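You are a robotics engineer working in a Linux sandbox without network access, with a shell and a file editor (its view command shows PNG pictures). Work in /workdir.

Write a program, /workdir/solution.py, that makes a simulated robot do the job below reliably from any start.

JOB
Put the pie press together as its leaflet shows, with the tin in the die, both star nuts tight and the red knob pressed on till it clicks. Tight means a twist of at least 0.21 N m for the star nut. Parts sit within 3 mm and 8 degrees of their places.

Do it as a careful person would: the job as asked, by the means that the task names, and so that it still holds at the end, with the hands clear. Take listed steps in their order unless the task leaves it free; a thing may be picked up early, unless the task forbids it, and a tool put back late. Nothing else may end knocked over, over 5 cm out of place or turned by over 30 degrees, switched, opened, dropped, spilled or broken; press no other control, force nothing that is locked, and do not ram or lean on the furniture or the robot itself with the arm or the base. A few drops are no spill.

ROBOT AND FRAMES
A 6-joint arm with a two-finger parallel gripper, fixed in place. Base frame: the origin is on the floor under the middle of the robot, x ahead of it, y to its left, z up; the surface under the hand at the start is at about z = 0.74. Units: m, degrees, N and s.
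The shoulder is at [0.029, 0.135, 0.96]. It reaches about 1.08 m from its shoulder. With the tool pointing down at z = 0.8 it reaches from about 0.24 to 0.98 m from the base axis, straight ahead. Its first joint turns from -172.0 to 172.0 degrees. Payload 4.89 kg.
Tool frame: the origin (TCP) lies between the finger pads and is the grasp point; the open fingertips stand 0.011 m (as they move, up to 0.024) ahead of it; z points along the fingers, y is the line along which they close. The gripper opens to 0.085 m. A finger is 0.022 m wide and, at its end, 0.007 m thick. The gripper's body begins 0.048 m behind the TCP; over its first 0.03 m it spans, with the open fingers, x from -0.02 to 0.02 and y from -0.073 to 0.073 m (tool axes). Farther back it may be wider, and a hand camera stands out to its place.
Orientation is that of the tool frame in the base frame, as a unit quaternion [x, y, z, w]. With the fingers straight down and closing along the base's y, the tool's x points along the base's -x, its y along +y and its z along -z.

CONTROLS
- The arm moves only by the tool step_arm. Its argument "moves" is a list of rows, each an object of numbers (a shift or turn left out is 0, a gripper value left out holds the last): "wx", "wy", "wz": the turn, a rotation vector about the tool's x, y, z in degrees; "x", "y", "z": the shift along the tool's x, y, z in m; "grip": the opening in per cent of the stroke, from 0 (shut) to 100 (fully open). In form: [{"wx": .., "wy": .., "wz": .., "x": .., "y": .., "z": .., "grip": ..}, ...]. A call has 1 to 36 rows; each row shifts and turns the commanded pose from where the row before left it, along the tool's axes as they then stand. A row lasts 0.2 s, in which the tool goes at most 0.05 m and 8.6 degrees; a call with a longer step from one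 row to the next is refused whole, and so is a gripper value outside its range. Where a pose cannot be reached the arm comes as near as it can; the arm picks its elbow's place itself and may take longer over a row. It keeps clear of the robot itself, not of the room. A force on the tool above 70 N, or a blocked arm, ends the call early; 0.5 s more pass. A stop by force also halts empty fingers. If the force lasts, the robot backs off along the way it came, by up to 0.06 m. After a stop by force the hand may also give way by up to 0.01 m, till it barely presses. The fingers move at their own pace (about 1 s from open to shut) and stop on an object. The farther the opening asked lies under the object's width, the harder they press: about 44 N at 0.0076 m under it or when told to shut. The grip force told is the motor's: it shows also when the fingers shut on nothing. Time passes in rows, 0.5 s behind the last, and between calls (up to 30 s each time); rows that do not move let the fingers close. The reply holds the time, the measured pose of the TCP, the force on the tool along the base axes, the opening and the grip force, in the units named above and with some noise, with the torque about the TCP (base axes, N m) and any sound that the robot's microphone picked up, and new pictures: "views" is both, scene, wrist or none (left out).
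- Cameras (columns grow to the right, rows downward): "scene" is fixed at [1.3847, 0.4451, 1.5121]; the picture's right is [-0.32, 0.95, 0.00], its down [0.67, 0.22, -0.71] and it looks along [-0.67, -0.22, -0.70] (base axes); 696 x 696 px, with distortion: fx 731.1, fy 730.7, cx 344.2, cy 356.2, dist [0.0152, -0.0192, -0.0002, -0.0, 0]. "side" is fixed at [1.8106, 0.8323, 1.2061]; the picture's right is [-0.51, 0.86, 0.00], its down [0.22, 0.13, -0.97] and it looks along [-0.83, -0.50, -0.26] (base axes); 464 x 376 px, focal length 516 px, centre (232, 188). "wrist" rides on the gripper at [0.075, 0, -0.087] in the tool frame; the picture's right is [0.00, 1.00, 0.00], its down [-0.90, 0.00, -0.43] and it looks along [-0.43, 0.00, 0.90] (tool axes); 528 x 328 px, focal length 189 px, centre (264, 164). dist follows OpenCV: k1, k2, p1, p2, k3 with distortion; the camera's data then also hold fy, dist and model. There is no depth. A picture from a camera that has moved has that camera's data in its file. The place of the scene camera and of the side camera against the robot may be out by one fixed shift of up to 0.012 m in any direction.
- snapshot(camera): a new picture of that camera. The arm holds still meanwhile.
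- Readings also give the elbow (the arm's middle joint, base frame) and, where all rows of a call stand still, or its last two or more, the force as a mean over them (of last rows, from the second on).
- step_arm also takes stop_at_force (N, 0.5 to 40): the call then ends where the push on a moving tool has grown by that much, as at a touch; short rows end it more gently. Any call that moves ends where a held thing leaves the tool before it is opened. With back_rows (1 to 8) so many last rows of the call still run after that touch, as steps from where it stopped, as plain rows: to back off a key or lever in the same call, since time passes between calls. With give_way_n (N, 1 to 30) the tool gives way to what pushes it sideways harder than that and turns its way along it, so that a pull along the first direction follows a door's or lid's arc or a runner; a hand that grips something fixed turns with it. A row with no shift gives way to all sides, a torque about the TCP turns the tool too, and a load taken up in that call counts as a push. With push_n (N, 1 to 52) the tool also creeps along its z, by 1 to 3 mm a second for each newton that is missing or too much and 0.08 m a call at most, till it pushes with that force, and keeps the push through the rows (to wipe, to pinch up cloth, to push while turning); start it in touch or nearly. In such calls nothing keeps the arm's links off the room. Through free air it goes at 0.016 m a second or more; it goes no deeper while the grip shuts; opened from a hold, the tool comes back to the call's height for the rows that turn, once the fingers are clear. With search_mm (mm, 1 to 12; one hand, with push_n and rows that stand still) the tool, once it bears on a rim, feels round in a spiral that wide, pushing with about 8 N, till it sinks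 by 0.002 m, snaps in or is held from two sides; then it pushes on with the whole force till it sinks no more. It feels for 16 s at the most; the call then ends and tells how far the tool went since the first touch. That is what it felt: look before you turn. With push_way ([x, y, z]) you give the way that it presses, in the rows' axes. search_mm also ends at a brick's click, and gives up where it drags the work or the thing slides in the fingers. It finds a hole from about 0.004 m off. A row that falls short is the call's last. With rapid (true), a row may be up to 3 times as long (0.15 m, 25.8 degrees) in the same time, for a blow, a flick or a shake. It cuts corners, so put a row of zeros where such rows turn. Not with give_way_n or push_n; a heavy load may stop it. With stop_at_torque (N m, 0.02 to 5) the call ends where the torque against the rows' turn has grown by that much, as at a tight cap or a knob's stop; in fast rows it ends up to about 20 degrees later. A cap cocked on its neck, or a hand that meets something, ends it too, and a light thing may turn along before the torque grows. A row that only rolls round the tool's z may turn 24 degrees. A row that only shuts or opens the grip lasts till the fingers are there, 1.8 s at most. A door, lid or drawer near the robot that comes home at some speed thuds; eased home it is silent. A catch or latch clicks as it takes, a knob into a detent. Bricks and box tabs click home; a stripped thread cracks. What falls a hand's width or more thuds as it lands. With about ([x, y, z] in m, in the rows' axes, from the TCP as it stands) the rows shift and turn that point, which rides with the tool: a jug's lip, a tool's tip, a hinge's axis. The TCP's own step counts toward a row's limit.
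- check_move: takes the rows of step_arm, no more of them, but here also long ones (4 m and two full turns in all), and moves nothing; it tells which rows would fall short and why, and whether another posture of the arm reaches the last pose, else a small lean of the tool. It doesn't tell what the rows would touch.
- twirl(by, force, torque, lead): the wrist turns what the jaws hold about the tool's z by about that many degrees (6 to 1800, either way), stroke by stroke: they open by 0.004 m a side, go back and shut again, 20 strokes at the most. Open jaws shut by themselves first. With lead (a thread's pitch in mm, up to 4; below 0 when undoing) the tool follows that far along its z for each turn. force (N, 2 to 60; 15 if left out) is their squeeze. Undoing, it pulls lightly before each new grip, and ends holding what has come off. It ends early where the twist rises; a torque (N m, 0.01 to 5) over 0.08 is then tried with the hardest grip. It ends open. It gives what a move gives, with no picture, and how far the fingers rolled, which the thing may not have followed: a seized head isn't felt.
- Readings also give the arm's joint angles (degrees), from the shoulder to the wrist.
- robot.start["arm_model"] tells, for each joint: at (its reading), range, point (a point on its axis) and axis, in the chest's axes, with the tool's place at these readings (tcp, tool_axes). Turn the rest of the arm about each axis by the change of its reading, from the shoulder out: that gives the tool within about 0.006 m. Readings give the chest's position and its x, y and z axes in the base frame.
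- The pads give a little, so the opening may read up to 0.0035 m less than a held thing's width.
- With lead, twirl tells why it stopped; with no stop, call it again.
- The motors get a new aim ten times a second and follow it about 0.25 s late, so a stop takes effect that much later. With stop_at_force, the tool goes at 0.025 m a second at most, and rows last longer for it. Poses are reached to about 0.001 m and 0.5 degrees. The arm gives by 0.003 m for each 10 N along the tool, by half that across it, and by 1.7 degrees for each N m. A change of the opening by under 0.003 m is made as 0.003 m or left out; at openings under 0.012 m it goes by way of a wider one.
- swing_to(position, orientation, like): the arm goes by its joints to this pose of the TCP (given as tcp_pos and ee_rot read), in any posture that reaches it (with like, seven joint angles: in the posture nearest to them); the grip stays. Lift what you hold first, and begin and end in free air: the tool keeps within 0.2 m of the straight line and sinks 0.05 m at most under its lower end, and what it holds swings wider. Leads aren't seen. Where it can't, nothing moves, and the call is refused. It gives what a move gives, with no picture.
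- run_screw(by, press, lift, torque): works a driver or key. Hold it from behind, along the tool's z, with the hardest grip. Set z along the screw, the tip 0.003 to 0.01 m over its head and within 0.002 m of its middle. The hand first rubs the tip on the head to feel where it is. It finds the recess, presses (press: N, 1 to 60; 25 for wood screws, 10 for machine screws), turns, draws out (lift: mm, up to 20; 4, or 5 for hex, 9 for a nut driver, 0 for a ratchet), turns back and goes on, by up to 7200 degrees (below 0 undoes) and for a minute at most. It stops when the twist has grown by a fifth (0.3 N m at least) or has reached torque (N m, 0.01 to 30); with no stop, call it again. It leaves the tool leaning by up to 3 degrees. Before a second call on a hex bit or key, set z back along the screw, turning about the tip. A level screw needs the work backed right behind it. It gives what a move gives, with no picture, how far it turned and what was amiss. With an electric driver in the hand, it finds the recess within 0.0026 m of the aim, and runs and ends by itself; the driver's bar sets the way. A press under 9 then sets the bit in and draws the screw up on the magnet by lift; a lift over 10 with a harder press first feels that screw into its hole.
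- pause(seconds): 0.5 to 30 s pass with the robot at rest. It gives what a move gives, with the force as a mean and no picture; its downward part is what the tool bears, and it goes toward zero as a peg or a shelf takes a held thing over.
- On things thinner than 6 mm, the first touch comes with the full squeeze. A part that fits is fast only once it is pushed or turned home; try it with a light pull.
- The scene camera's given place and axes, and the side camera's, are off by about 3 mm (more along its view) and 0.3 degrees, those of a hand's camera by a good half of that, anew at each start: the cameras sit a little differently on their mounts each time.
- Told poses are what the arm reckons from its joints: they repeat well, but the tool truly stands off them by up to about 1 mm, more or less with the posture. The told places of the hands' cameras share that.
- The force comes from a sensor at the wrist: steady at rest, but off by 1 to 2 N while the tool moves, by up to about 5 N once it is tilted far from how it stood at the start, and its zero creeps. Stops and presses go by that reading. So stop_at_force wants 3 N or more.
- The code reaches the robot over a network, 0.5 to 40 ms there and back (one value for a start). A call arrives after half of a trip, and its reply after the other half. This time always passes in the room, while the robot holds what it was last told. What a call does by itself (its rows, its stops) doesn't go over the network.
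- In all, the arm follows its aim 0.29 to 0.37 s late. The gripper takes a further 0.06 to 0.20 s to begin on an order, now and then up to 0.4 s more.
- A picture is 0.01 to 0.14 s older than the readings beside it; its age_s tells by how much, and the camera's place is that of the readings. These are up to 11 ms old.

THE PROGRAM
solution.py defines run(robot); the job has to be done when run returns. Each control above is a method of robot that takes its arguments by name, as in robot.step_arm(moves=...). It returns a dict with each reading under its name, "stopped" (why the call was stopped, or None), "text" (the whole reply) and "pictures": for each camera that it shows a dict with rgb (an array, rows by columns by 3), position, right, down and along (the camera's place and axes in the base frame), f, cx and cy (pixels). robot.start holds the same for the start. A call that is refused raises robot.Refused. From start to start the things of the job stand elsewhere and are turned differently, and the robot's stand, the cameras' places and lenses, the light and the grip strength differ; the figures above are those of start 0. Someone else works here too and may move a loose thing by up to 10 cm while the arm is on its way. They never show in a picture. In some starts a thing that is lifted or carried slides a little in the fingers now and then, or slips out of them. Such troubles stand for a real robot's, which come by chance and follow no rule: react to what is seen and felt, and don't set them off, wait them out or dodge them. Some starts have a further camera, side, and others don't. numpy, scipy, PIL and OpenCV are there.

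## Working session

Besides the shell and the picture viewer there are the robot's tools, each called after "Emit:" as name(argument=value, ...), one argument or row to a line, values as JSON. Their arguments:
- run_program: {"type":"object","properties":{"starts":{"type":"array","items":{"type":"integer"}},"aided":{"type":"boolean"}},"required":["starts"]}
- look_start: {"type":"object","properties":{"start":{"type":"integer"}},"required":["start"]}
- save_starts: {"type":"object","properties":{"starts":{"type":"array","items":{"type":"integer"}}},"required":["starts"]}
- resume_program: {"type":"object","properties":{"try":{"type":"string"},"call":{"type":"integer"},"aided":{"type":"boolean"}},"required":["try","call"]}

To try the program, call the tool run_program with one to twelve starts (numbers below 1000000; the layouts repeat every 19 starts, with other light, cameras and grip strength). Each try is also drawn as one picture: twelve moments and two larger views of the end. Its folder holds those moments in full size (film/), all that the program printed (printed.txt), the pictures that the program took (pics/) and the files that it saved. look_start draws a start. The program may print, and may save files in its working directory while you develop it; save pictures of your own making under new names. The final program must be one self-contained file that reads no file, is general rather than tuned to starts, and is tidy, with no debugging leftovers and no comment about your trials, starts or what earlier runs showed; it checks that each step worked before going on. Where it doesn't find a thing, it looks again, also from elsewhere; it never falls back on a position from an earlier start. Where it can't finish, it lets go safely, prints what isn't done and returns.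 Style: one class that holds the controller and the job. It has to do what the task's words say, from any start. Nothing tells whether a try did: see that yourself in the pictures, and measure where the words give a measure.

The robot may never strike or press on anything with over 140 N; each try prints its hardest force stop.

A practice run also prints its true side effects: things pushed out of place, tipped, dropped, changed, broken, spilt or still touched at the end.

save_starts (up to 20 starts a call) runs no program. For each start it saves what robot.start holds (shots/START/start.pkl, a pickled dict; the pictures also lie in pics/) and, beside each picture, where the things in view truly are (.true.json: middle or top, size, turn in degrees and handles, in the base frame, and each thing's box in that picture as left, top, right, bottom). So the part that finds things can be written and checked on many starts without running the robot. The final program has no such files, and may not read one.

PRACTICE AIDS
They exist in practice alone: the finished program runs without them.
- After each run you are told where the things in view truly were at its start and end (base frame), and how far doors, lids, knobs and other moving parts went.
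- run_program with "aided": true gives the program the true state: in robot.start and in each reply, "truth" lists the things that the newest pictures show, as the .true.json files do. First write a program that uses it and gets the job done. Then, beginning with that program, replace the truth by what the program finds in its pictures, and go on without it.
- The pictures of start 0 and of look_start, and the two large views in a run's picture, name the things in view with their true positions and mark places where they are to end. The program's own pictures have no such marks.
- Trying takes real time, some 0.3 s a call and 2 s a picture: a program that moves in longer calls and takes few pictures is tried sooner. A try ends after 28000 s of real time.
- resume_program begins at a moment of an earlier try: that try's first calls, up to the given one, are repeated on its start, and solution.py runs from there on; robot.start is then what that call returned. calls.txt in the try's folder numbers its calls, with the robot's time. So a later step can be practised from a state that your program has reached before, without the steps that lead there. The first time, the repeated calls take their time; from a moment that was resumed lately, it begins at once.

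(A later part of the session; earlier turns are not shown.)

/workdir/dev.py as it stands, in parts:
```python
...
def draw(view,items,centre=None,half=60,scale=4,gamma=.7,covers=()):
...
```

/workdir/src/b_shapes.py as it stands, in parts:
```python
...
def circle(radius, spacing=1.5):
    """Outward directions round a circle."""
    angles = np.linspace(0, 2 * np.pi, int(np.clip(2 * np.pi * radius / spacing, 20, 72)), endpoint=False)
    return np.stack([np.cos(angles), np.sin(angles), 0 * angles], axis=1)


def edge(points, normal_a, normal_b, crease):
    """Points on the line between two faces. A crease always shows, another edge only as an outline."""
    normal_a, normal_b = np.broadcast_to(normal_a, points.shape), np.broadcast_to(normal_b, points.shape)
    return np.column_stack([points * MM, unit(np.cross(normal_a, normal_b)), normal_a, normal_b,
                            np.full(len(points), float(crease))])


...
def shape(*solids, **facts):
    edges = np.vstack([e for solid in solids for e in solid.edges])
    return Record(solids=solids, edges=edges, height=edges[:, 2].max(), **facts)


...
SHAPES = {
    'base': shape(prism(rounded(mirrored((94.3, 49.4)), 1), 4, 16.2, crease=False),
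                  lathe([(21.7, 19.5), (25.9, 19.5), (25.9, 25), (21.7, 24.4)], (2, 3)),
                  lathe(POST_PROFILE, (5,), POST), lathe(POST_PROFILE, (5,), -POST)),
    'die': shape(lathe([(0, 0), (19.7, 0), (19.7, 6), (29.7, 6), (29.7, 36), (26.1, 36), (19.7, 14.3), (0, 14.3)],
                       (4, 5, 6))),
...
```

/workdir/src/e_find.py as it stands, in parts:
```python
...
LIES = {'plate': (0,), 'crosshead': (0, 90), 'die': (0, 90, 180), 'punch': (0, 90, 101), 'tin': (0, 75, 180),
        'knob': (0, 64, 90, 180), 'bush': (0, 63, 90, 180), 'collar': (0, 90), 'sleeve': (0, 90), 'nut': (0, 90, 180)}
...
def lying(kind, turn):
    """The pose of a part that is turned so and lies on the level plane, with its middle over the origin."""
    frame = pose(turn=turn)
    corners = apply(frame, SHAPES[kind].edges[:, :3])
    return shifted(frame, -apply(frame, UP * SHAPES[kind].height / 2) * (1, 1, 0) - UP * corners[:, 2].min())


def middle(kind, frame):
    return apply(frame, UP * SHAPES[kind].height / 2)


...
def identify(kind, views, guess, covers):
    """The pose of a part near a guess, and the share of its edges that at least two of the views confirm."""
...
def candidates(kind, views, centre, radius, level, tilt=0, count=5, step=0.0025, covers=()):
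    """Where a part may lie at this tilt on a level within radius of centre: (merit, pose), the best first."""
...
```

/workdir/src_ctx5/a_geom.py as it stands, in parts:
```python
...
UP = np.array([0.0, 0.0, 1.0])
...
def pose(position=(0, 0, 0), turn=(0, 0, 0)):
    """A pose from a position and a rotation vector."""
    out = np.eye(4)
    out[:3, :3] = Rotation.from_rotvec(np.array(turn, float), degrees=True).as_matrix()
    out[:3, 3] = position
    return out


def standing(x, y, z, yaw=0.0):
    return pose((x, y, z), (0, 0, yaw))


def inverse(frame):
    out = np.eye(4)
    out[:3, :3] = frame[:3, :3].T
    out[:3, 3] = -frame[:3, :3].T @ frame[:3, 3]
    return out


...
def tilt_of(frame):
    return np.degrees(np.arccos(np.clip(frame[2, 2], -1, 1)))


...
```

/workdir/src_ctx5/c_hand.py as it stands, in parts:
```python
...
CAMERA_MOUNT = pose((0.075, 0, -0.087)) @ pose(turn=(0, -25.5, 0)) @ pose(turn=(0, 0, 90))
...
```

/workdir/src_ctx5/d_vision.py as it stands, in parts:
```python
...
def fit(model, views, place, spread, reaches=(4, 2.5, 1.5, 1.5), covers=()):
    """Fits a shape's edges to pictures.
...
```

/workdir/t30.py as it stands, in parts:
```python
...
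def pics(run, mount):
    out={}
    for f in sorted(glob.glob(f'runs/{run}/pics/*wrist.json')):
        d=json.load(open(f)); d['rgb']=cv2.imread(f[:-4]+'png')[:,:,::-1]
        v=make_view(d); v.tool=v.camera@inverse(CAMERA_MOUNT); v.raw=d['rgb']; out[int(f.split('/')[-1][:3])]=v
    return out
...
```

View /workdir/v/sheet.png

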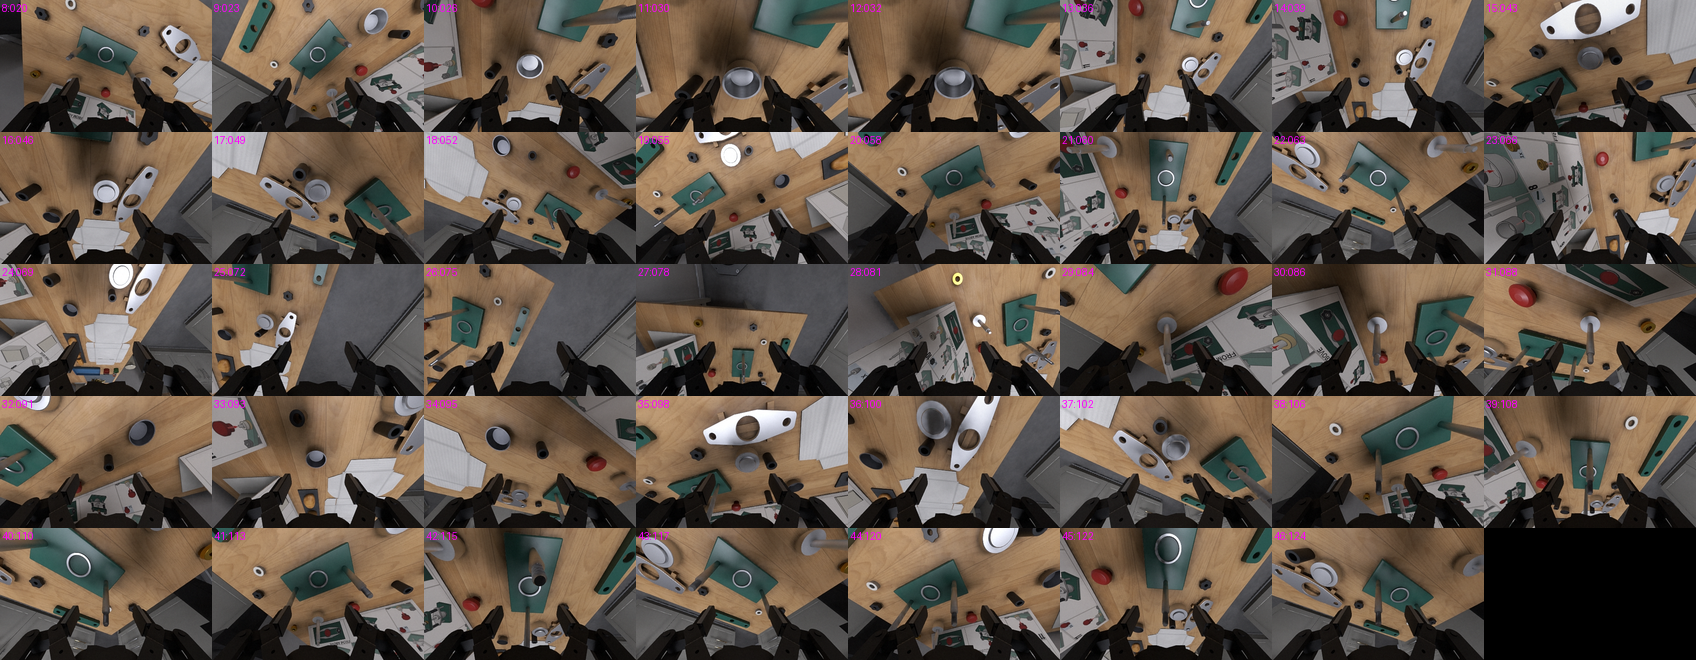

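```bash
cd /workdir && cat src/e_find.py; cat t30.py
```

```text
# ---------------------------------------------------------------------------- finding things

# Each part's colour, the height of the face that shows it (mm), and the turn after which it looks the same.
LOOKS = {'base': ('green', 18, 180), 'plate': ('light', 8, 180), 'crosshead': ('green', 16, 180),
         'die': ('grey', 36, 0), 'punch': ('light', 36, 0), 'tin': ('grey', 20, 0), 'knob': ('red', 24, 0),
         'bush': ('brass', 20, 0), 'collar': ('light', 12, 0), 'sleeve': ('dark', 40, 0), 'nut': ('dark', 14, 60)}
# The tilts at which a part can come to rest. Some are the same either way up.
LIES = {'plate': (0,), 'crosshead': (0, 90), 'die': (0, 90, 180), 'punch': (0, 90, 101), 'tin': (0, 75, 180),
        'knob': (0, 64, 90, 180), 'bush': (0, 63, 90, 180), 'collar': (0, 90), 'sleeve': (0, 90), 'nut': (0, 90, 180)}


def is_long(kind):
    return LOOKS[kind][2] == 180


def lying(kind, turn):
    """The pose of a part that is turned so and lies on the level plane, with its middle over the origin."""
    frame = pose(turn=turn)
    corners = apply(frame, SHAPES[kind].edges[:, :3])
    return shifted(frame, -apply(frame, UP * SHAPES[kind].height / 2) * (1, 1, 0) - UP * corners[:, 2].min())


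def middle(kind, frame):
    return apply(frame, UP * SHAPES[kind].height / 2)


def moved(kind, frame, shift, turn):
    """A part's pose after a shift and a turn about its middle."""
    centre = middle(kind, frame)
    return pose(centre + shift, turn) @ shifted(frame, -centre)


def settled(kind, frame, level):
    """The pose, made exact where the part is nearly at a tilt in which it rests, or nearly on the level."""
    miss = min((tilt_of(frame) - tilt for tilt in LIES[kind]), key=abs)
    if abs(miss) < (2 if is_long(kind) else 6):
        frame = moved(kind, frame, 0, unit(np.cross(frame[:3, 2], UP)) * miss)
    gap = apply(frame, SHAPES[kind].edges[:, :3])[:, 2].min() - level
    return shifted(frame, -UP * gap) if gap < 0.003 else frame


def ramp(values, zero, one):
    return np.clip((values - zero) / (one - zero), 0, 1)


def colours(view):
    """For each colour, how well each pixel has it, judged against the wood of the table."""
    if not hasattr(view, 'colours'):
        red, green, blue = np.moveaxis(np.log(view.rgb + 6), -1, 0)
        tones = np.stack([red - green, blue - green, green])
        wood = (tones[0] > 0.1) & (tones[0] < 0.45) & (tones[1] < -0.18) & (tones[1] > -0.62) & (tones[2] > 4)
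        typical = np.median(tones[:, wood], axis=1) if wood.sum() > 500 else np.array([0.24, -0.35, 4.95])
        warm, cool, bright = (tones - typical[:, None, None]).astype(np.float32)
        maps = dict(green=ramp(warm, -0.29, -0.37), red=ramp(warm, 0.2, 0.35), brass=ramp(cool, -0.17, -0.32))
        plain = (1 - maps['green']) * (1 - maps['red']) * (1 - maps['brass'])
        maps['grey'] = plain * ramp(cool, 0.1, 0.22)
        maps['light'] = maps['grey'] * ramp(bright, -0.8, -0.5)
        maps['dark'] = plain * ramp(bright + np.minimum(0.22 - cool, 0.2) * 2, -0.15, -0.55)
        maps['wood'] = (plain - maps['grey']) * ramp(bright, -1.1, -0.7)
        rows, columns = np.mgrid[:view.rgb.shape[0], :view.rgb.shape[1]]
        rays = np.dstack([(np.dstack([columns, rows]) - view.centre) / view.focal, np.ones(rows.shape)])[::2, ::2]
        maps['open'] = cv2.erode(cv2.resize(in_sight(view, rays).astype(np.float32), rows.shape[::-1]), None)
        view.colours = maps
    return view.colours


def colour_at(views, colour, points):
    """How well a two-dimensional array of points has a colour, over the views, and how well they are seen."""
    total, weight = 0.0, 1e-9
    for view in views:
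        local = apply(inverse(view.camera), points)
        pixels = project(view, local)
        sharpness = np.minimum(view.focal[0] * MM / np.maximum(np.linalg.norm(local, axis=-1), 0.02), 0.8) ** 2
        seen = sample(colours(view)['open'], pixels) * (local[..., 2] > 0.02) * sharpness
        total, weight = total + seen * sample(colours(view)[colour], pixels), weight + seen
    return (total / weight).astype(np.float32), weight


def level_grid(centre, radius, step, height):
    ticks = np.arange(-round(radius / step), round(radius / step) + 1) * step
    x, y = np.meshgrid(ticks + centre[0], ticks + centre[1])
    return np.dstack([x, y, np.full(x.shape, height)])


def footprint(model, frame, step):
    """A kernel that weighs what a shape covers from above against a band round it."""
    pieces = [np.vstack(solid.edges)[:, :3] for solid in model.solids if not solid.walls]
    pieces += [np.vstack([circle(20) * radius + (x, 0, height) for radius, height in ends]) * MM
               for solid in model.solids for x, *ends in solid.walls]
    half = int((np.abs(apply(frame, model.edges[:, :3])[:, :2]).max() + 0.012) / step) + 2
    inner = np.zeros((2 * half + 1,) * 2, np.uint8)
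    for piece in pieces:
        corners = np.round((apply(frame, piece)[:, :2] / step + half) * 16).astype(np.int32)
        cv2.fillConvexPoly(inner, cv2.convexHull(corners), 1, shift=4)
    away = ndimage.distance_transform_edt(1 - inner) * step
    band = (away > 0.003) & (away < 0.012)
    return (inner / inner.sum() - band / band.sum()).astype(np.float32)


def peaks(scores, count, spacing, least):
    """The rows and columns of the best local maxima."""
    rows, columns = np.nonzero((scores == ndimage.maximum_filter(scores, int(spacing) | 1)) & (scores > least))
    found = []
    for k in np.argsort(-scores[rows, columns]):
        if len(found) < count and all(np.hypot(rows[k] - r, columns[k] - c) > spacing / 2 for r, c in found):
            found.append((rows[k], columns[k]))
    return found


def scan(model, views, place, spans, covers=()):
    """The unknowns, on a grid within spans of zero, at which a shape's edges meet the clearest edges."""
    axes = [np.linspace(-span, span, count) for span, count in spans]
    grid = np.stack(np.meshgrid(*axes), axis=-1).reshape(-1, len(spans))
    nudges = np.array([span / 10 for span, _ in spans])
    total, count = np.zeros(len(grid)), 1
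    for view in views:
        points, pixels, normals = outline_in(view, model, place(0 * nudges, view), covers)
        if len(points) > 5:
            some = slice(None, None, len(points) // 150 + 1)
            flows = [project(view, apply(place(step, view), points[some])) - pixels[some] for step in np.diag(nudges)]
            tried = pixels[some, None] + np.einsum('tk,kpc->ptc', grid / nudges, flows)
            total += edge_strength(view, tried, normals[some])[0].sum(axis=0)
            count += len(tried)
    return grid[total.argmax()], total.max() / count


def refine(kind, views, guesses, span=0.005, covers=()):
    """The pose of a part that rests near one of the guesses, the share of its edges confirmed, and their number."""
    model, period = SHAPES[kind], LOOKS[kind][2]
    turn = 7.0 if is_long(kind) or 5 < tilt_of(guesses[0]) < 175 else 5.0 if period else 0.01
    spans = [(span, 11), (span, 11), (turn, 5 if turn > 5 else 2)]

    def placer(start):
        return lambda x, view: inverse(view.camera) @ moved(kind, start, (x[0], x[1], 0), (0, 0, x[2]))

    def best_of(starts):
        scans = [(*scan(model, views, placer(start), spans, covers), start) for start in starts]
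        x, _, start = max(scans, key=lambda item: item[1])
        return moved(kind, start, (x[0], x[1], 0), (0, 0, x[2]))
    start = best_of(guesses)
    if period == 60:
        start = best_of([start @ pose(turn=(0, 0, angle)) for angle in range(0, 60, 10)])
    x, share, count = fit(model, views, placer(start), (0.003, 0.003, turn), (2.5, 1.5, 1.5), covers)
    return moved(kind, start, (x[0], x[1], 0), (0, 0, x[2])), share, count


def fit_freely(kind, views, guess, covers=()):
    """Like refine, for a part that may lie at any height and slant."""
    x = fit(SHAPES[kind], views, lambda y, view: inverse(view.camera) @ moved(kind, guess, y[:3], y[3:]),
            [0.006] * 3 + [10] * 3, (8, 6, 4, 3, 2, 1.5, 1.5), covers)[0]
    return moved(kind, guess, x[:3], x[3:])


def identify(kind, views, guess, covers):
    """The pose of a part near a guess, and the share of its edges that at least two of the views confirm."""
    def confirmed(frame):
        fits = [fit(SHAPES[kind], [view], lambda x, _: inverse(view.camera) @ shifted(frame, x), [0.0003] * 3,
                    (1.5, 1.5), covers) for view in views]
        return sorted(share * min(count / 25, 1) for _, share, count in fits)[-2]
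    resting, free = refine(kind, views, [guess], 0.002, covers)[0], fit_freely(kind, views, guess, covers)
    return max((confirmed(resting), resting), (confirmed(free) - 0.04, free), key=lambda item: item[0])


def candidates(kind, views, centre, radius, level, tilt=0, count=5, step=0.0025, covers=()):
    """Where a part may lie at this tilt on a level within radius of centre: (merit, pose), the best first."""
    colour, height, _ = LOOKS[kind]
    lie = lying(kind, (tilt, 0, 0) if is_long(kind) else (0, tilt, 0)) if tilt else pose()
    outline = apply(lie, SHAPES[kind].edges[:, :3])
    height = 0.7 * outline[:, 2].max() if tilt else height * MM
    grid = level_grid(centre, radius + np.abs(outline[:, :2]).max() + 0.015, step, level + height)
    image = colour_at(views, 'grey' if tilt and colour == 'light' else colour, grid)[0]
    yaws = np.arange(0, 180, 6) if is_long(kind) else np.arange(0, 360, 15) if tilt % 180 else np.zeros(1)
    scores = np.array([cv2.filter2D(image, -1, footprint(SHAPES[kind], pose(turn=(0, 0, yaw)) @ lie, step))
                       for yaw in yaws])
    best = scores.max(axis=0) * (np.linalg.norm(grid[..., :2] - centre[:2], axis=-1) < radius)
    found = []
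    for row, column in peaks(best, count, 0.03 / step, 0.2):
        likely = yaws[scores[:, row, column] >= best[row, column] * (1 if is_long(kind) else 0.75)]
        guesses = [standing(*grid[row, column, :2], level, yaw) @ lie for yaw in likely]
        near = sorted((view for view in views if in_sight(view, apply(inverse(view.camera), grid[row, column]))),
                      key=lambda view: np.linalg.norm(view.camera[:3, 3] - grid[row, column]) / view.focal[0])[:3]
        frame, share, edges = refine(kind, near, guesses, 0.006, covers)
        if edges > 20:
            foot = apply(frame, SHAPES[kind].edges[outline[:, 2] < 0.007, :3])
            around = foot + 0.012 * unit((foot - middle(kind, frame)) * (1, 1, 0))
            on_wood = ramp(colour_at(near, 'wood', around[None])[0].mean(), 0.1, 0.35)
            found.append((share * min(best[row, column] / 0.45, 1) * (0.6 + 0.4 * on_wood), frame))
    return sorted(found, key=lambda item: -item[0])


def on_leaflet(across, up):
    """Points of the leaflet's slanted face, in a frame under the red disc of its last panel."""
    across, up = (np.ravel(values) for values in np.meshgrid(across, up))
    return np.column_stack([across - 120, (up - 50) * 0.454, up * 0.891]) * MM


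LEAFLET_COLOURS = [('red', on_leaflet((113, 120, 127), (42, 50, 58))),
                   ('green', on_leaflet((60, 70, 170, 180), (21, 27, 74, 80))),
                   ('grey', on_leaflet((-205, 50, 191, 203), (20, 35, 50, 65, 80, 120, 160))),
                   ('grey', on_leaflet(np.arange(-110, 201, 15), (9,))),
                   ('wood', on_leaflet(np.arange(-200, 201, 20), (0,)) - (0, 0.004, 0))]


def find_leaflet(views, centre):
    """The leaflet's pose, or None."""
    def best_of(frames):
        scores = np.mean([colour_at(views, colour, np.array([apply(frame, points) for frame in frames]))[0].mean(1)
                          for colour, points in LEAFLET_COLOURS], axis=0)
        return scores.max(), frames[scores.argmax()]
    grid = level_grid(centre, 0.6, 0.004, TABLE + 0.0445)
    discs = peaks(ndimage.uniform_filter(colour_at(views, 'red', grid)[0], 5), 8, 8, 0.3)
    if not discs:
        return None
    score, frame = best_of([standing(*grid[disc][:2], TABLE, yaw) for disc in discs for yaw in range(0, 360, 3)])
    for size in (0.003, 0.001):
        steps = np.arange(-2, 3) * size
        score, frame = best_of([frame @ standing(x, y, 0, turn * 400) for x in steps for y in steps for turn in steps])
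    return frame if score > 0.6 else None


def find_base(views, centre, radius):
    """The pose of the press's base, or None."""
    found = candidates('base', views, centre, radius, TABLE, step=0.005)
    return found[0][1] if found and found[0][0] > 0.4 else None


from dev import *
import json
def pics(run, mount):
    out={}
    for f in sorted(glob.glob(f'runs/{run}/pics/*wrist.json')):
        d=json.load(open(f)); d['rgb']=cv2.imread(f[:-4]+'png')[:,:,::-1]
        v=make_view(d); v.tool=v.camera@inverse(CAMERA_MOUNT); v.raw=d['rgb']; out[int(f.split('/')[-1][:3])]=v
    return out
def case65():
    W=views_of('024_start65'); P=pics('023_start65',None)
    ref=[w for w in W if len(w.d['things'])==12][0]
    k=sorted(P); off=np.mean([P[a].tool[:3,3]-w.tool[:3,3] for a,w in zip(k[1:10],W[:9])],0)
    for v in P.values(): v.tool=shifted(v.tool,-off); v.camera=v.tool@W[-1].d['mount']
    things=[w for w in W if w.d['held'] and w.d['held'][0]=='punch'][0].d['things']
    return P,things
if __name__=='__main__':
    P,things=case65()
    ims=[draw(P[i],[(SHAPES[k],f) for k,f in things],centre=np.array([.63,.05,.76]),half=75,scale=3) for i in (111,113,116)]
    cv2.imwrite('v/a.png',np.hstack(ims))
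    V=[P[i] for i in (111,113,116)]
    for tilt in LIES['punch']: print(tilt,[(round(m,2),np.round(middle('punch',f),3).tolist()) for m,f in candidates('punch',V,things[0][1][:3,3],.6,.74,tilt)])
```

```bash
cd /workdir; cat src/b_shapes.py | sed -n 1,149p; cat dev.py; sed -n 1,118p src/d_vision.py
```

```text
# ---------------------------------------------------------------------------- shapes

CELL = 0.25  # mm, the grain of the look-up images that tell a solid's inside


def raster(outline, holes=()):
    """A test for points (in mm) that lie well inside an outline and outside its round holes."""
    low = np.min(outline, axis=0) - 1
    size = ((np.max(outline, axis=0) + 1 - low) / CELL).astype(int) + 1
    image = np.zeros(size[::-1], np.uint8)
    cv2.fillPoly(image, [np.round((outline - low) / CELL).astype(np.int32)], 1)
    for x, y, radius in holes:
        cv2.circle(image, [int(round(c)) for c in ((x, y) - low) / CELL], int(radius / CELL), 0, -1)
    image = cv2.erode(image, np.ones((5, 5), np.uint8)).astype(bool)

    def inside(a, b):
        column = np.clip((a - low[0]) / CELL + 0.5, 0, size[0] - 1).astype(int)
        row = np.clip((b - low[1]) / CELL + 0.5, 0, size[1] - 1).astype(int)
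        return image[row, column]
    return inside


def circle(radius, spacing=1.5):
    """Outward directions round a circle."""
    angles = np.linspace(0, 2 * np.pi, int(np.clip(2 * np.pi * radius / spacing, 20, 72)), endpoint=False)
    return np.stack([np.cos(angles), np.sin(angles), 0 * angles], axis=1)


def edge(points, normal_a, normal_b, crease):
    """Points on the line between two faces. A crease always shows, another edge only as an outline."""
    normal_a, normal_b = np.broadcast_to(normal_a, points.shape), np.broadcast_to(normal_b, points.shape)
    return np.column_stack([points * MM, unit(np.cross(normal_a, normal_b)), normal_a, normal_b,
                            np.full(len(points), float(crease))])


def lathe(profile, creases, x=0.0):
    """A solid of revolution. The (radius, height) profile runs up the outside and down the bore."""
    profile = np.array(profile, float)
    centre = np.array([x, 0.0, 0.0])
    sides = np.roll(profile, -1, axis=0) - profile
    normals = unit(np.stack([sides[:, 1], -sides[:, 0]], axis=1))
    edges = []
    for i, (radius, height) in enumerate(profile):
        if radius > 0:
            out = circle(radius)
            before, after = (out * n[0] + UP * n[1] for n in (normals[i - 1], normals[i]))
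            edges.append(edge(centre + out * radius + UP * height, before, after, i in creases))
    section = raster(np.where(profile[:, :1] == 0, profile - (2, 0), profile))
    return Record(edges=edges, walls=[(x, a, a + s) for a, s in zip(profile, sides) if s[1] > 2.5],
                  inside=lambda p: section(np.hypot(p[..., 0] - x, p[..., 1]), p[..., 2]))


def prism(outline, bottom, top, holes=(), spacing=3.0, crease=True):
    """An upright prism on an anticlockwise outline, with round holes (x, y, radius) through it."""
    ring = np.vstack([outline, outline[:1]])
    along = np.append(0, np.cumsum(np.linalg.norm(np.diff(ring, axis=0), axis=1)))

    def at(s):
        return np.stack([np.interp(s % along[-1], along, ring[:, k]) for k in (0, 1)] + [0 * s], axis=1)
    steps = np.arange(spacing / 2, along[-1], spacing)
    out = np.cross(unit(at(steps + 0.2) - at(steps - 0.2)), UP)
    edges = [edge(at(steps) + UP * top, out, UP, crease), edge(at(steps) + UP * bottom, out, -UP, False)]
    for x, y, radius in holes:
        out = circle(radius)
        edges += [edge((x, y, height) + out * radius, -out, face, True)
                  for height, face in ((top - 0.5, UP), (bottom + 0.5, -UP))]
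    section = raster(outline, holes)
    return Record(edges=edges, walls=[], inside=lambda p: (
        section(p[..., 0], p[..., 1]) & (p[..., 2] > bottom + 0.4) & (p[..., 2] < top - 0.4)))


def rounded(corners, radius):
    """The outline of a convex polygon with rounded corners, from the middles of its corner arcs."""
    rim = np.array(corners, float)[:, None] + radius * circle(50)[:, :2]
    return cv2.convexHull(rim.reshape(-1, 2).astype(np.float32))[:, 0].astype(float)


def mirrored(*corners):
    return [(sx * x, sy * y) for x, y in corners for sx in (1, -1) for sy in (1, -1)]


def star(mean, depth):
    angles = np.linspace(0, 2 * np.pi, 120, endpoint=False)
    return (mean + depth * np.cos(6 * angles))[:, None] * np.stack([np.cos(angles), np.sin(angles)], axis=1)


def shape(*solids, **facts):
    edges = np.vstack([e for solid in solids for e in solid.edges])
    return Record(solids=solids, edges=edges, height=edges[:, 2].max(), **facts)


POST = 72.0
POST_PROFILE = [(0, 19.5), (5.8, 19.5), (5.8, 117.3), (3.65, 124.4), (3.65, 139.3), (3, 140), (0, 140)]
SHAPES = {
    'base': shape(prism(rounded(mirrored((94.3, 49.4)), 1), 4, 16.2, crease=False),
                  lathe([(21.7, 19.5), (25.9, 19.5), (25.9, 25), (21.7, 24.4)], (2, 3)),
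                  lathe(POST_PROFILE, (5,), POST), lathe(POST_PROFILE, (5,), -POST)),
    'die': shape(lathe([(0, 0), (19.7, 0), (19.7, 6), (29.7, 6), (29.7, 36), (26.1, 36), (19.7, 14.3), (0, 14.3)],
                       (4, 5, 6))),
    'tin': shape(lathe([(0, 0), (18.4, 0), (24.8, 20.4), (24.5, 20.4), (18.6, 1.4), (0, 1.4)], (2, 4))),
    'plate': shape(prism(rounded(mirrored((80.9, 8.3), (20, 21.9)), 7), 0, 7.9,
                         [(0, 0, 22.85), (POST, 0, 6.75), (-POST, 0, 6.75)])),
    'punch': shape(lathe([(0, 0), (17, 0), (21.6, 20), (21.6, 36), (5.9, 36), (5.9, 110.4), (3.7, 111), (3.7, 123.2),
                          (3, 124), (0, 124)], (3, 8))),
    'sleeve': shape(lathe([(6.5, 0), (11.5, 0), (11.5, 42.7), (6.5, 42.3)], (2, 3))),
    'crosshead': shape(prism(rounded(mirrored((79.9, 8)), 8), 0, 15.6,
                             [(0, 0, 9.6), (POST, 0, 6.4), (-POST, 0, 6.4)])),
    'bush': shape(lathe([(6.5, 0), (9, 0), (9, 12), (14.65, 12), (14.65, 21.9), (6.8, 21.7)], (4, 5))),
    'nut': shape(prism(star(14.2, 1.25), 5, 15.8, [(0, 0, 4.25)], 1.5),
                 lathe([(4, 0), (10, 0), (10, 6), (4, 6)], ())),
    'collar': shape(lathe([(6.3, 0), (12.8, 0), (12.8, 11.8), (6.3, 11.6)], (2, 3))),
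    'knob': shape(lathe([(4, 0), (11.5, 0), (11.5, 13), (19.5, 18), (19.5, 27.9), (14.8, 33), (6.5, 35), (0, 35),
                         (0, 12), (4, 12)], ())),
}


def visible_edges(model, eye):
    """Points and directions of the edges that show from the point eye, in the shape's own frame."""
    rows = model.edges
    sight = eye - rows[:, :3]
    front_a, front_b = (sight * rows[:, 6:9]).sum(1) > 0, (sight * rows[:, 9:12]).sum(1) > 0
    found = [rows[np.where(rows[:, 12] > 0, front_a | front_b, front_a != front_b), :6]]
    for x, (r0, z0), (r1, z1) in (wall for solid in model.solids for wall in solid.walls):
        ex, ey, ez = eye / MM - (x, 0, 0)
        graze = (r0 + (r1 - r0) / (z1 - z0) * (ez - z0)) / max(np.hypot(ex, ey), 1e-6)
        if abs(graze) < 1:
            count = int((z1 - z0) / 2.5) + 1
            for angle in np.arctan2(ey, ex) + np.array([1, -1]) * np.arccos(graze):
                out = np.array([np.cos(angle), np.sin(angle), 0])
                start, run = out * r0 + (x, 0, z0), out * (r1 - r0) + UP * (z1 - z0)
                line = start + (np.arange(count)[:, None] + 0.5) / count * run
                found.append(np.column_stack([line * MM, np.tile(unit(run), (count, 1))]))
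    found = np.vstack(found)
    found = found[~shadowed(model, found[:, :3], eye)]
    return found[:, :3], found[:, 3:]


RAY_STEPS = np.concatenate([np.arange(1.0, 12), np.arange(12.0, 60, 2), np.arange(60.0, 240, 4)])


def contains(model, points):
    return np.any([solid.inside(points / MM) for solid in model.solids], axis=0)


def shadowed(model, points, eye):
    """Which points the shape hides from the eye, all in the shape's own frame."""
    return contains(model, points[:, None] + unit(eye - points)[:, None] * RAY_STEPS[:, None] * MM).any(axis=1)


import glob,pickle
from tools import grid
exec(''.join(open(f).read() for f in sorted(glob.glob('/workdir/src/[a-g]_*.py'))))
NAMES={'pie press base':'base','bottom die':'die','party pie tin':'tin','crimping plate':'plate','top punch':'punch','crosshead':'crosshead','guide bush':'bush','stop collar':'collar','spacer sleeve':'sleeve','star nut':'nut','palm knob':'knob','pie press leaflet':'leaflet'}
def load(path):
    L=pickle.load(open(path,'rb')); V=[];T={}
    W=[l for l in L if 'pic' in l and l['pic']['rgb'].shape[0]==328]
    b=np.mean([(make_view(l['pic']).camera@inverse(CAMERA_MOUNT))[:3,3]-l['p'] for l in W],0)
    for l in L:
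        for t in (l.get('truth') or l.get('start',{}).get('truth') or []):
            if t['name'] in NAMES and l['tag'] in('start','high','low','end'): T[(NAMES[t['name']],tuple(t['centre']))]=standing(*t['centre'][:2],t['foot_top_z'][0],t['yaw'])
    for l in W:
        v=make_view(l['pic'],None,l.get('w',STROKE)); v.tool=shifted(v.camera@inverse(CAMERA_MOUNT),-b); v.camera=v.tool@CAMERA_MOUNT; v.tag=l['tag']; v.raw=l['pic']['rgb']; V.append(v)
    return L,V,[(k[0],p) for k,p in T.items()],b
def draw(view,items,centre=None,half=60,scale=4,gamma=.7,covers=()):
    im=(255*(np.clip(view.rgb if not hasattr(view,'raw') else view.raw,0,255)[:,:,::-1]/255.)**gamma).astype(np.uint8)
    if centre is None: o=np.zeros(2); size=(im.shape[1]*scale,im.shape[0]*scale)
    else: o=project(view,apply(inverse(view.camera),centre))-half; size=(2*half*scale,)*2
    im=cv2.warpAffine(im,np.array([[scale,0,-o[0]*scale],[0,scale,-o[1]*scale]]),size,flags=cv2.INTER_CUBIC)
    for m,p in items:
        pts,px,n=outline_in(view,m,inverse(view.camera)@p,covers)
        for q in (px-o)*scale: cv2.circle(im,(int(q[0]*16),int(q[1]*16)),12,(255,0,255),-1,cv2.LINE_AA,4)
    return im
def calib(V,B,model=None):
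    def place(x,v): return inverse(v.tool@CAMERA_MOUNT@pose(x[4:7],x[7:10]))@B@standing(*x[:4])
    x,s,n=fit(model or SHAPES['base'],V,place,[.005,.005,.002,2]+[.002]*3+[.25]*3,(5,3,2,1.5,1.5))
    for v in V: v.camera=v.tool@CAMERA_MOUNT@pose(x[4:7],x[7:10])
    return x,s,n,B@standing(*x[:4])
def views_of(run):
    out=[]
    for d in pickle.load(open(f'/workdir/runs/{run}/views.pkl','rb')):
        p=dict(d['pic']); p['rgb']=cv2.imdecode(d['jpg'],1)
        v=make_view(p,d['tool'],d['width']); v.camera=d['tool']@d['mount']; v.raw=p['rgb']; v.d=d; out.append(v)
    return out
# ---------------------------------------------------------------------------- pictures

def make_view(picture, tool=None, width=STROKE):
    """A picture with its gradients. A wrist picture keeps the tool's pose, a fixed one its own."""
    frame = np.eye(4)
    frame[:3, :3] = Rotation.from_matrix(
        np.column_stack([picture['right'], picture['down'], picture['along']])).as_matrix()
    frame[:3, 3] = picture['position']
    rgb = cv2.GaussianBlur(picture['rgb'].astype(np.float32), (0, 0), 0.6)
    slopes = [cv2.Scharr(rgb, -1, *axis, scale=1 / 32) for axis in ((1, 0), (0, 1))]
    return Record(rgb=rgb, slopes=slopes, level=cv2.GaussianBlur(rgb.mean(axis=2), (0, 0), 2.0) + 25,
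                  camera=frame, tool=tool, width=width, dist=picture.get('dist'),
                  focal=np.array([picture['f'], picture.get('fy', picture['f'])]),
                  centre=np.array([picture['cx'], picture['cy']]) - 0.5)


def project(view, points):
    """The pixels of points given in the camera's frame."""
    flat = points[..., :2] / np.maximum(points[..., 2:], 1e-3)
    if view.dist is not None:
        k1, k2, p1, p2, k3 = view.dist
        r2 = np.minimum((flat ** 2).sum(axis=-1, keepdims=True), 1.5)
        skew = 2 * flat * (flat @ (p2, p1))[..., None] + r2 * (p2, p1)
        flat = flat * (1 + k1 * r2 + k2 * r2 ** 2 + k3 * r2 ** 3) + skew
    return flat * view.focal + view.centre


def sample(image, pixels, how=cv2.INTER_LINEAR):
    """An image's values at a two-dimensional array of pixels."""
    return cv2.remap(image, np.clip(pixels, -9999, 9999).astype(np.float32), None, how,
                     borderMode=cv2.BORDER_REPLICATE)


def in_sight(view, points):
    """Which points (in the camera's frame) lie in the picture and are not behind the hand."""
    pixels = project(view, points)
    seen = (points[..., 2] > 0.02) & np.all((pixels > 3) & (pixels < np.array(view.rgb.shape[1::-1]) - 4), axis=-1)
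    if view.tool is not None:
        mount = inverse(view.tool) @ view.camera
        rays = points @ mount[:3, :3].T + 1e-9
        for low, high in hand_boxes(view.width):
            a, b = (low - MM - mount[:3, 3]) / rays, (high + MM - mount[:3, 3]) / rays
            enter, leave = np.minimum(a, b).max(axis=-1), np.maximum(a, b).min(axis=-1)
            seen &= (enter > leave) | (enter > 1) | (leave < 0)
    return seen


def outline_in(view, model, placed, covers=()):
    """The edges of a shape that a view shows: their points, pixels and normals in the picture.

    placed is the shape's pose in the camera's frame; covers are (shape, pose) pairs that may hide it.
    """
    points, directions = visible_edges(model, inverse(placed)[:3, 3])
    keep = in_sight(view, apply(placed, points))
    for other, where in covers:
        to_other = inverse(where) @ view.camera
        keep[keep] = ~shadowed(other, apply(to_other @ placed, points[keep]), to_other[:3, 3])
    points, directions = points[keep], directions[keep]
    pixels = project(view, apply(placed, points))
    along = unit(project(view, apply(placed, points + directions * 1e-4)) - pixels)
    return points, pixels, along[:, ::-1] * (1, -1)


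def edge_strength(view, pixels, normals):
    """How clearly the picture has an edge with these normals at these pixels, and its contrast."""
    du, dv = (sample(slope, pixels, cv2.INTER_CUBIC) for slope in view.slopes)
    nu, nv = normals[:, None, :1], normals[:, None, 1:]
    across = np.linalg.norm(du * nu + dv * nv, axis=-1)
    lengthwise = np.linalg.norm(dv * nu - du * nv, axis=-1)
    clear = np.maximum(across - 1.5 * lengthwise, 0) / sample(view.level, pixels)
    return clear / (clear + 0.05), across


def find_edges(view, pixels, normals, reach):
    """For each edge point, how far along its normal the picture's edge lies, and how clear that is."""
    steps = np.arange(-reach - 0.25, reach + 0.3, 0.25)
    clear, contrast = edge_strength(view, pixels[:, None] + steps[:, None] * normals[:, None], normals)
    peak = (contrast[:, 1:-1] >= contrast[:, :-2]) & (contrast[:, 1:-1] > contrast[:, 2:])
    merit = peak * clear[:, 1:-1] * np.exp(-0.5 * (steps[1:-1] / reach) ** 2)
    rows, best = np.arange(len(pixels)), merit.argmax(axis=1) + 1
    before, top, after = (contrast[rows, best + k] for k in (-1, 0, 1))
    between = np.clip(0.5 * (before - after) / np.minimum(before - 2 * top + after, -1e-6), -1, 1)
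    return steps[best] + 0.25 * between, clear[rows, best] * peak[rows, best - 1]


def fit(model, views, place, spread, reaches=(4, 2.5, 1.5, 1.5), covers=()):
    """Fits a shape's edges to pictures.

    place(x, view) gives the shape's pose in the camera's frame for the unknowns x, which are expected
    within spread of zero. Returns x, the share of the edges that the pictures confirm, and their number.
    """
    spread = np.array(spread, float)
    x, share, count = np.zeros(len(spread)), 0.0, 0
    for reach in reaches:
        matches = []
        for view in views:
            points, pixels, normals = outline_in(view, model, place(x, view), covers)
            if len(points) > 5:
                offsets, weights = find_edges(view, pixels, normals, reach)
                matches.append((view, points, normals, (pixels * normals).sum(axis=1) + offsets, weights))
        if not matches:
            return x, 0.0, 0

        def misses(y):
            return np.concatenate([(project(view, apply(place(y, view), points)) * normals).sum(axis=1) - goal
                                   for view, points, normals, goal, _ in matches])
        clear = np.concatenate([match[-1] for match in matches])
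        miss = misses(x)
        slopes = np.column_stack([misses(x + step) - miss for step in np.diag(spread * 0.01)]) * 100
        for scale in np.array([0.6, 0.4, 0.3, 0.3]) * reach:
            weights = clear / (1 + (miss / scale) ** 2) ** 2
            step = np.linalg.solve(slopes.T @ (slopes * weights[:, None]) + np.eye(len(x)),
                                   -slopes.T @ (weights * miss) - x / spread)
            x, miss = x + step * spread, miss + slopes @ step
        share, count = np.mean(np.minimum(clear / 0.5, 1) * np.exp(-0.5 * (miss / 0.7) ** 2)), len(miss)
    return x, share, count
```

```bash
cd /workdir && cat > t36.py <<'EOF'
from t30 import *
def case95():
    P=pics('027_start95',None); k=sorted(P)
    V=[P[i] for i in k[1:10]]
    B=standing(.721,.183,.74,180)
    def place(x,v): return inverse(v.tool@CAMERA_MOUNT@pose(x[4:7],x[7:10]))@B@standing(*x[:4])
    x,s,n=fit(SHAPES['base'],V,place,[.005,.005,.0003,2]+[.003]*3+[.25]*3,(5,3,2,1.5,1.5))
    for v in P.values(): v.camera=v.tool@CAMERA_MOUNT@pose(x[4:7],x[7:10])
    B=B@standing(*x[:4]); off=B[:3,3]-(.721,.183,.74)
    things=[('base',B)]+[(k,standing(a+off[0],b+off[1],B[2,3]+(.012 if k=='plate' else 0),y)) for k,a,b,y in [('tin',1.021,.079,0),('plate',.933,.305,169),('punch',.651,.037,0),('crosshead',.646,.37,-177),('bush',.508,.004,0),('collar',.581,.269,0),('sleeve',.93,.057,0),('sleeve',.959,.219,0),('nut',.797,.293,10),('nut',.514,.214,7),('knob',.787,.029,0)]]
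    return P,things,off,s
if __name__=='__main__':
    P,things,off,s=case95(); print(off,s)
    D=standing(.907+off[0],.235+off[1],things[0][1][2,3],0)@lying('die',(0,180,0))
    cov=[(SHAPES[k],f) for k,f in things[1:]]
    for ids in ((43,46,49),(98,100,102)):
        V=[P[i] for i in ids]; sh,F=identify('die',V,D,cov); print(ids,sh,np.round(middle('die',F),4),tilt_of(F))
        for tilt in LIES['die']: print(tilt,[(round(m,2),np.round(middle('die',f),3).tolist(),round(identify('die',V,f,cov)[0],2)) for m,f in candidates('die',V,D[:3,3],.04,things[0][1][2,3],tilt,2,covers=cov)])
    rows=[np.hstack([draw(P[i],it,centre=middle('die',D),half=48,scale=3,gamma=1) for i in (43,46,49,98,100,102)]) for it in ([],[(SHAPES['die'],D)])]
    cv2.imwrite('v/a.png',np.vstack(rows))
EOF
python3 t36.py
```

```text
[-0.000413    0.00122656 -0.0003457 ] 0.8571350798954729
(43, 46, 49) 0.5978556797195255 [0.9079 0.2359 0.7556] 178.9644220353074
0 [(np.float64(0.24), [0.907, 0.237, 0.758], np.float64(0.37))]
90 [(np.float64(0.22), [0.905, 0.233, 0.769], np.float64(0.2))]
180 [(np.float64(0.49), [0.908, 0.236, 0.758], np.float64(0.6))]
(98, 100, 102) 0.547442676030834 [0.9075 0.2353 0.7556] 178.63217864526945
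0 [(np.float64(0.28), [0.908, 0.236, 0.758], np.float64(0.37))]
90 [(np.float64(0.22), [0.912, 0.235, 0.769], np.float64(0.23))]
180 [(np.float64(0.48), [0.908, 0.235, 0.758], np.float64(0.54))]
```

View /workdir/v/a.png

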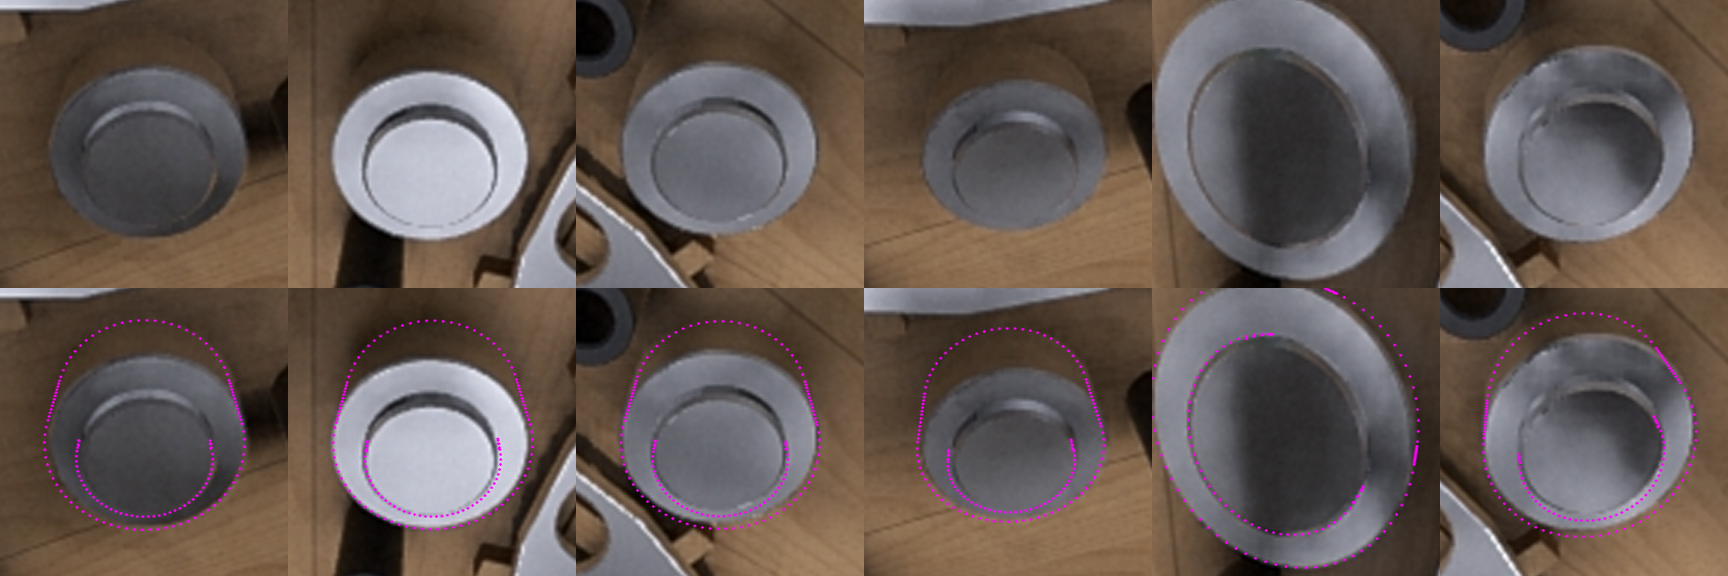

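```bash
cd /workdir && cat > t37.py <<'EOF'
from t36 import *
P,things,off,s=case95()
cov=[(SHAPES[k],f) for k,f in things[1:]]
V=[P[i] for i in (43,46,49,98,100,102)]
z0=things[0][1][2,3]
def ring(r,h):
    out=circle(r); return Record(edges=edge(out*r+UP*h,out,UP,True),solids=[Record(walls=[],inside=lambda p:np.zeros(p.shape[:-1],bool))])
for r0,h0 in ((29.2,29.5),(19.3,35.6)):
    res=[]
    for r in np.arange(r0-1.6,r0+1.3,.2):
        m=ring(r,h0)
        x,sh,n=fit(m,V,lambda x,v: inverse(v.camera)@standing(.9078+x[0],.2357+x[1],z0+x[2],0),[.002]*3,(3,2,1.5,1.5),cov)
        res.append((round(sh,3),round(r,1),round(h0+x[2]*1000,2),np.round(x[:2]*1000,1).tolist()))
    print(sorted(res)[::-1][:4])
EOF
python3 t37.py; grep -h "RESULT" runs/025_start*/log.txt | cut -c1-150 | sort | awk '{print}' | head -70; cat t32.py; cat x4.py
```

```text
[(np.float64(0.85), np.float64(29.4), np.float64(28.15), [-0.2, -0.2]), (np.float64(0.831), np.float64(29.2), np.float64(28.45), [-0.2, -0.2]), (np.float64(0.819), np.float64(29.6), np.float64(27.89), [-0.0, -0.1]), (np.float64(0.77), np.float64(29.0), np.float64(28.8), [-0.1, -0.1])]
[(np.float64(0.695), np.float64(20.1), np.float64(34.38), [-0.2, -0.3]), (np.float64(0.684), np.float64(20.3), np.float64(34.23), [-0.2, -0.2]), (np.float64(0.663), np.float64(18.9), np.float64(36.56), [-0.0, -0.3]), (np.float64(0.659), np.float64(19.9), np.float64(34.58), [-0.2, -0.3])]
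RESULT bush ok after 0
RESULT bush ok after 2
RESULT bush ok after 2
RESULT bush ok after 2
RESULT bush ok after 2
RESULT collar ERR the collar lies where the hand cannot take it
RESULT collar ERR the collar lies where the hand cannot take it
RESULT collar loop after 5
RESULT collar ok after 0
RESULT collar ok after 1
RESULT collar ok after 1
RESULT collar ok after 1
RESULT crosshead ERR the crosshead lies where the hand cannot take it
RESULT crosshead ERR the crosshead lies where the hand cannot take it
RESULT crosshead ok after 0
RESULT die lost after 0
RESULT die ok after 0
RESULT die ok after 0
RESULT die ok after 0
RESULT die ok after 1
RESULT die ok after 2
RESULT die ok after 2
RESULT knob CRASH Traceback (most recent call last):
RESULT knob ok after 0
RESULT knob ok after 0
RESULT knob ok after 0
RESULT knob ok after 1
RESULT knob ok after 2
RESULT knob ok after 2
RESULT knob ok after 2
RESULT knob ok after 2
RESULT knob ok after 2
RESULT knob ok after 2
RESULT knob ok after 3
RESULT plate ok after 0
RESULT plate ok after 0
RESULT plate ok after 0
RESULT plate ok after 0
RESULT plate ok after 0
RESULT punch ERR the punch lies where the hand cannot take it
RESULT punch loop after 5
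RESULT punch lost after 0
RESULT punch ok after 0
RESULT punch ok after 0
RESULT punch ok after 0
RESULT punch ok after 1
RESULT punch ok after 1
RESULT punch ok after 1
RESULT punch ok after 1
RESULT punch ok after 2
RESULT punch ok after 2
RESULT tin ERR the tin lies where the hand cannot take it
RESULT tin loop after 5
RESULT tin ok after 0
RESULT tin ok after 0
RESULT tin ok after 0
RESULT tin ok after 1
from t30 import *
import re,time
def job_of(run,things,V):
    j=PiePress.__new__(PiePress); j.base=things[0][1]; j.held=None; j.bumps=[]
    m=re.search(r'find_leaflet +-> <(\S+) (\S+) (\S+) y(\S+)',open(f'runs/{run}/log.txt').read()); x,y,z,yaw=map(float,m.groups())
    j.leaflet=standing(x/1000,y/1000,z/1000,yaw)
    j.fitted=[Record(kind=k,pose=inverse(j.base)@f) for k,f in things[1:] if apart(f,j.base)<.08]
    j.loose=[Record(kind=k,pose=f,doubted=False) for k,f in things[1:] if apart(f,j.base)>=.08]
    first=[v for v in V if len(v.d['things'])>=12][0].d['things']
    j.unknown=unknown_things(V[:9],j.base[:3,3],[apply(f,SKINS[k]) for k,f in first]+[apply(j.leaflet,LEAFLET_SKIN)])
    j.bench=[f[:2,3] for k,f in first[1:]]+list(apply(j.base,SKINS['base'])[::50,:2])
    return j
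def attempt(j,kind,frame):
    part=Record(kind=kind,pose=settled(kind,frame,j.base[2,3]),doubted=False); j.loose.append(part); t=time.time()
    try:
        hold,width,goal=j.plan_turn(part); T=part.pose@inverse(hold)
        print(kind,'take',np.round(T[:3,3],3),'lean',round(180-tilt_of(T)),'w',width,'-> goal',np.round(goal[:3,3],3),'tilt after',round(tilt_of(goal@hold)),round(time.time()-t))
    except RuntimeError as e: print(e,round(time.time()-t))
    j.loose.pop()
if __name__=='__main__':
    P,things=case65(); V=[P[i] for i in (111,113,116)]
    attempt(job_of('024_start65',things,views_of('024_start65')),'punch',candidates('punch',V,np.array([.62,.046,.74]),.05,.74,90)[0][1])
    W=views_of('018_start7')
    attempt(job_of('018_start7',W[18].d['things'],W),'die',candidates('die',W[18:21],np.array([.67,-.826,.74]),.05,.74,90)[0][1])
def drop_on_way(j, goal, rng):
    path = []; j.glide = lambda poses, opening=None: path.extend(poses) or True; _TRAVEL(j, goal); del j.glide
    top = [n for n, p in enumerate(path) if p[2, 3] > path[0][2, 3] + .03 or p[2, 3] > max(q[2, 3] for q in path) - .03]
    n = int(rng.choice(top)); w = j.held.width
    j.glide(path[:n - 1] if n > 1 else path[:1])
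    if j.held:
        _w('INJECT DROP ' + j.held.kind)
        j.follow(path[max(n - 1, 1):n + 2] or [path[-1]], w + .012); j.aim = j.tool; j.held = None
        j.grip(w - SQUEEZE)
    return False
_TRAVEL = PiePress.travel
def truth_of(j, kind):
    return [(t['centre'], t['tilt']) for t in j.robot.step_arm(moves=[{}], views='both')['truth'] if _NAMES.get(t['name']) == kind]
def experiment(j):
    import os, re
    start = int(re.search(r'start(\d+)', os.getcwd()).group(1)); rng = np.random.default_rng(start)
    j.survey()
    kinds = list(rng.permutation(['bush', 'knob', 'punch', 'collar', 'punch', 'crosshead', 'die', 'knob', 'tin', 'plate']))[:8]
    for kind in map(str, kinds):
        try:
            place = standing(dict(STEPS)[kind] * MM, 0, PARTS[kind].rest)
            part = next((p for p in j.loose if p.kind == kind), None)
            if part is None or not j.pick(part, j.plan_grasp(part, place), PARTS[kind].width):
                _w('NOPICK'); j.search(kind); continue
            frame = j.plan_release(part, part.hold, place)[1]
            drop_on_way(j, shifted(j.base @ frame @ inverse(part.hold), UP * (.175 - PARTS[kind].rest)), rng)
            for n in range(6):
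                part = j.loose[-1] if j.search(kind) else None
                _w('TRUTH %s %s found %s' % (kind, truth_of(j, kind), part and (_s(middle(kind, part.pose)), round(tilt_of(part.pose)))))
                if part is None or j.plan_grasp(part, place) is not None: break
                j.turn_part(part)
            _w('RESULT %s %s after %d' % (kind, 'lost' if part is None else 'ok' if n < 5 else 'loop', n))
        except RuntimeError as e:
            _w('RESULT %s ERR %s' % (kind, e))
        except Exception:
            _w('RESULT %s CRASH %s' % (kind, traceback.format_exc())); break
```

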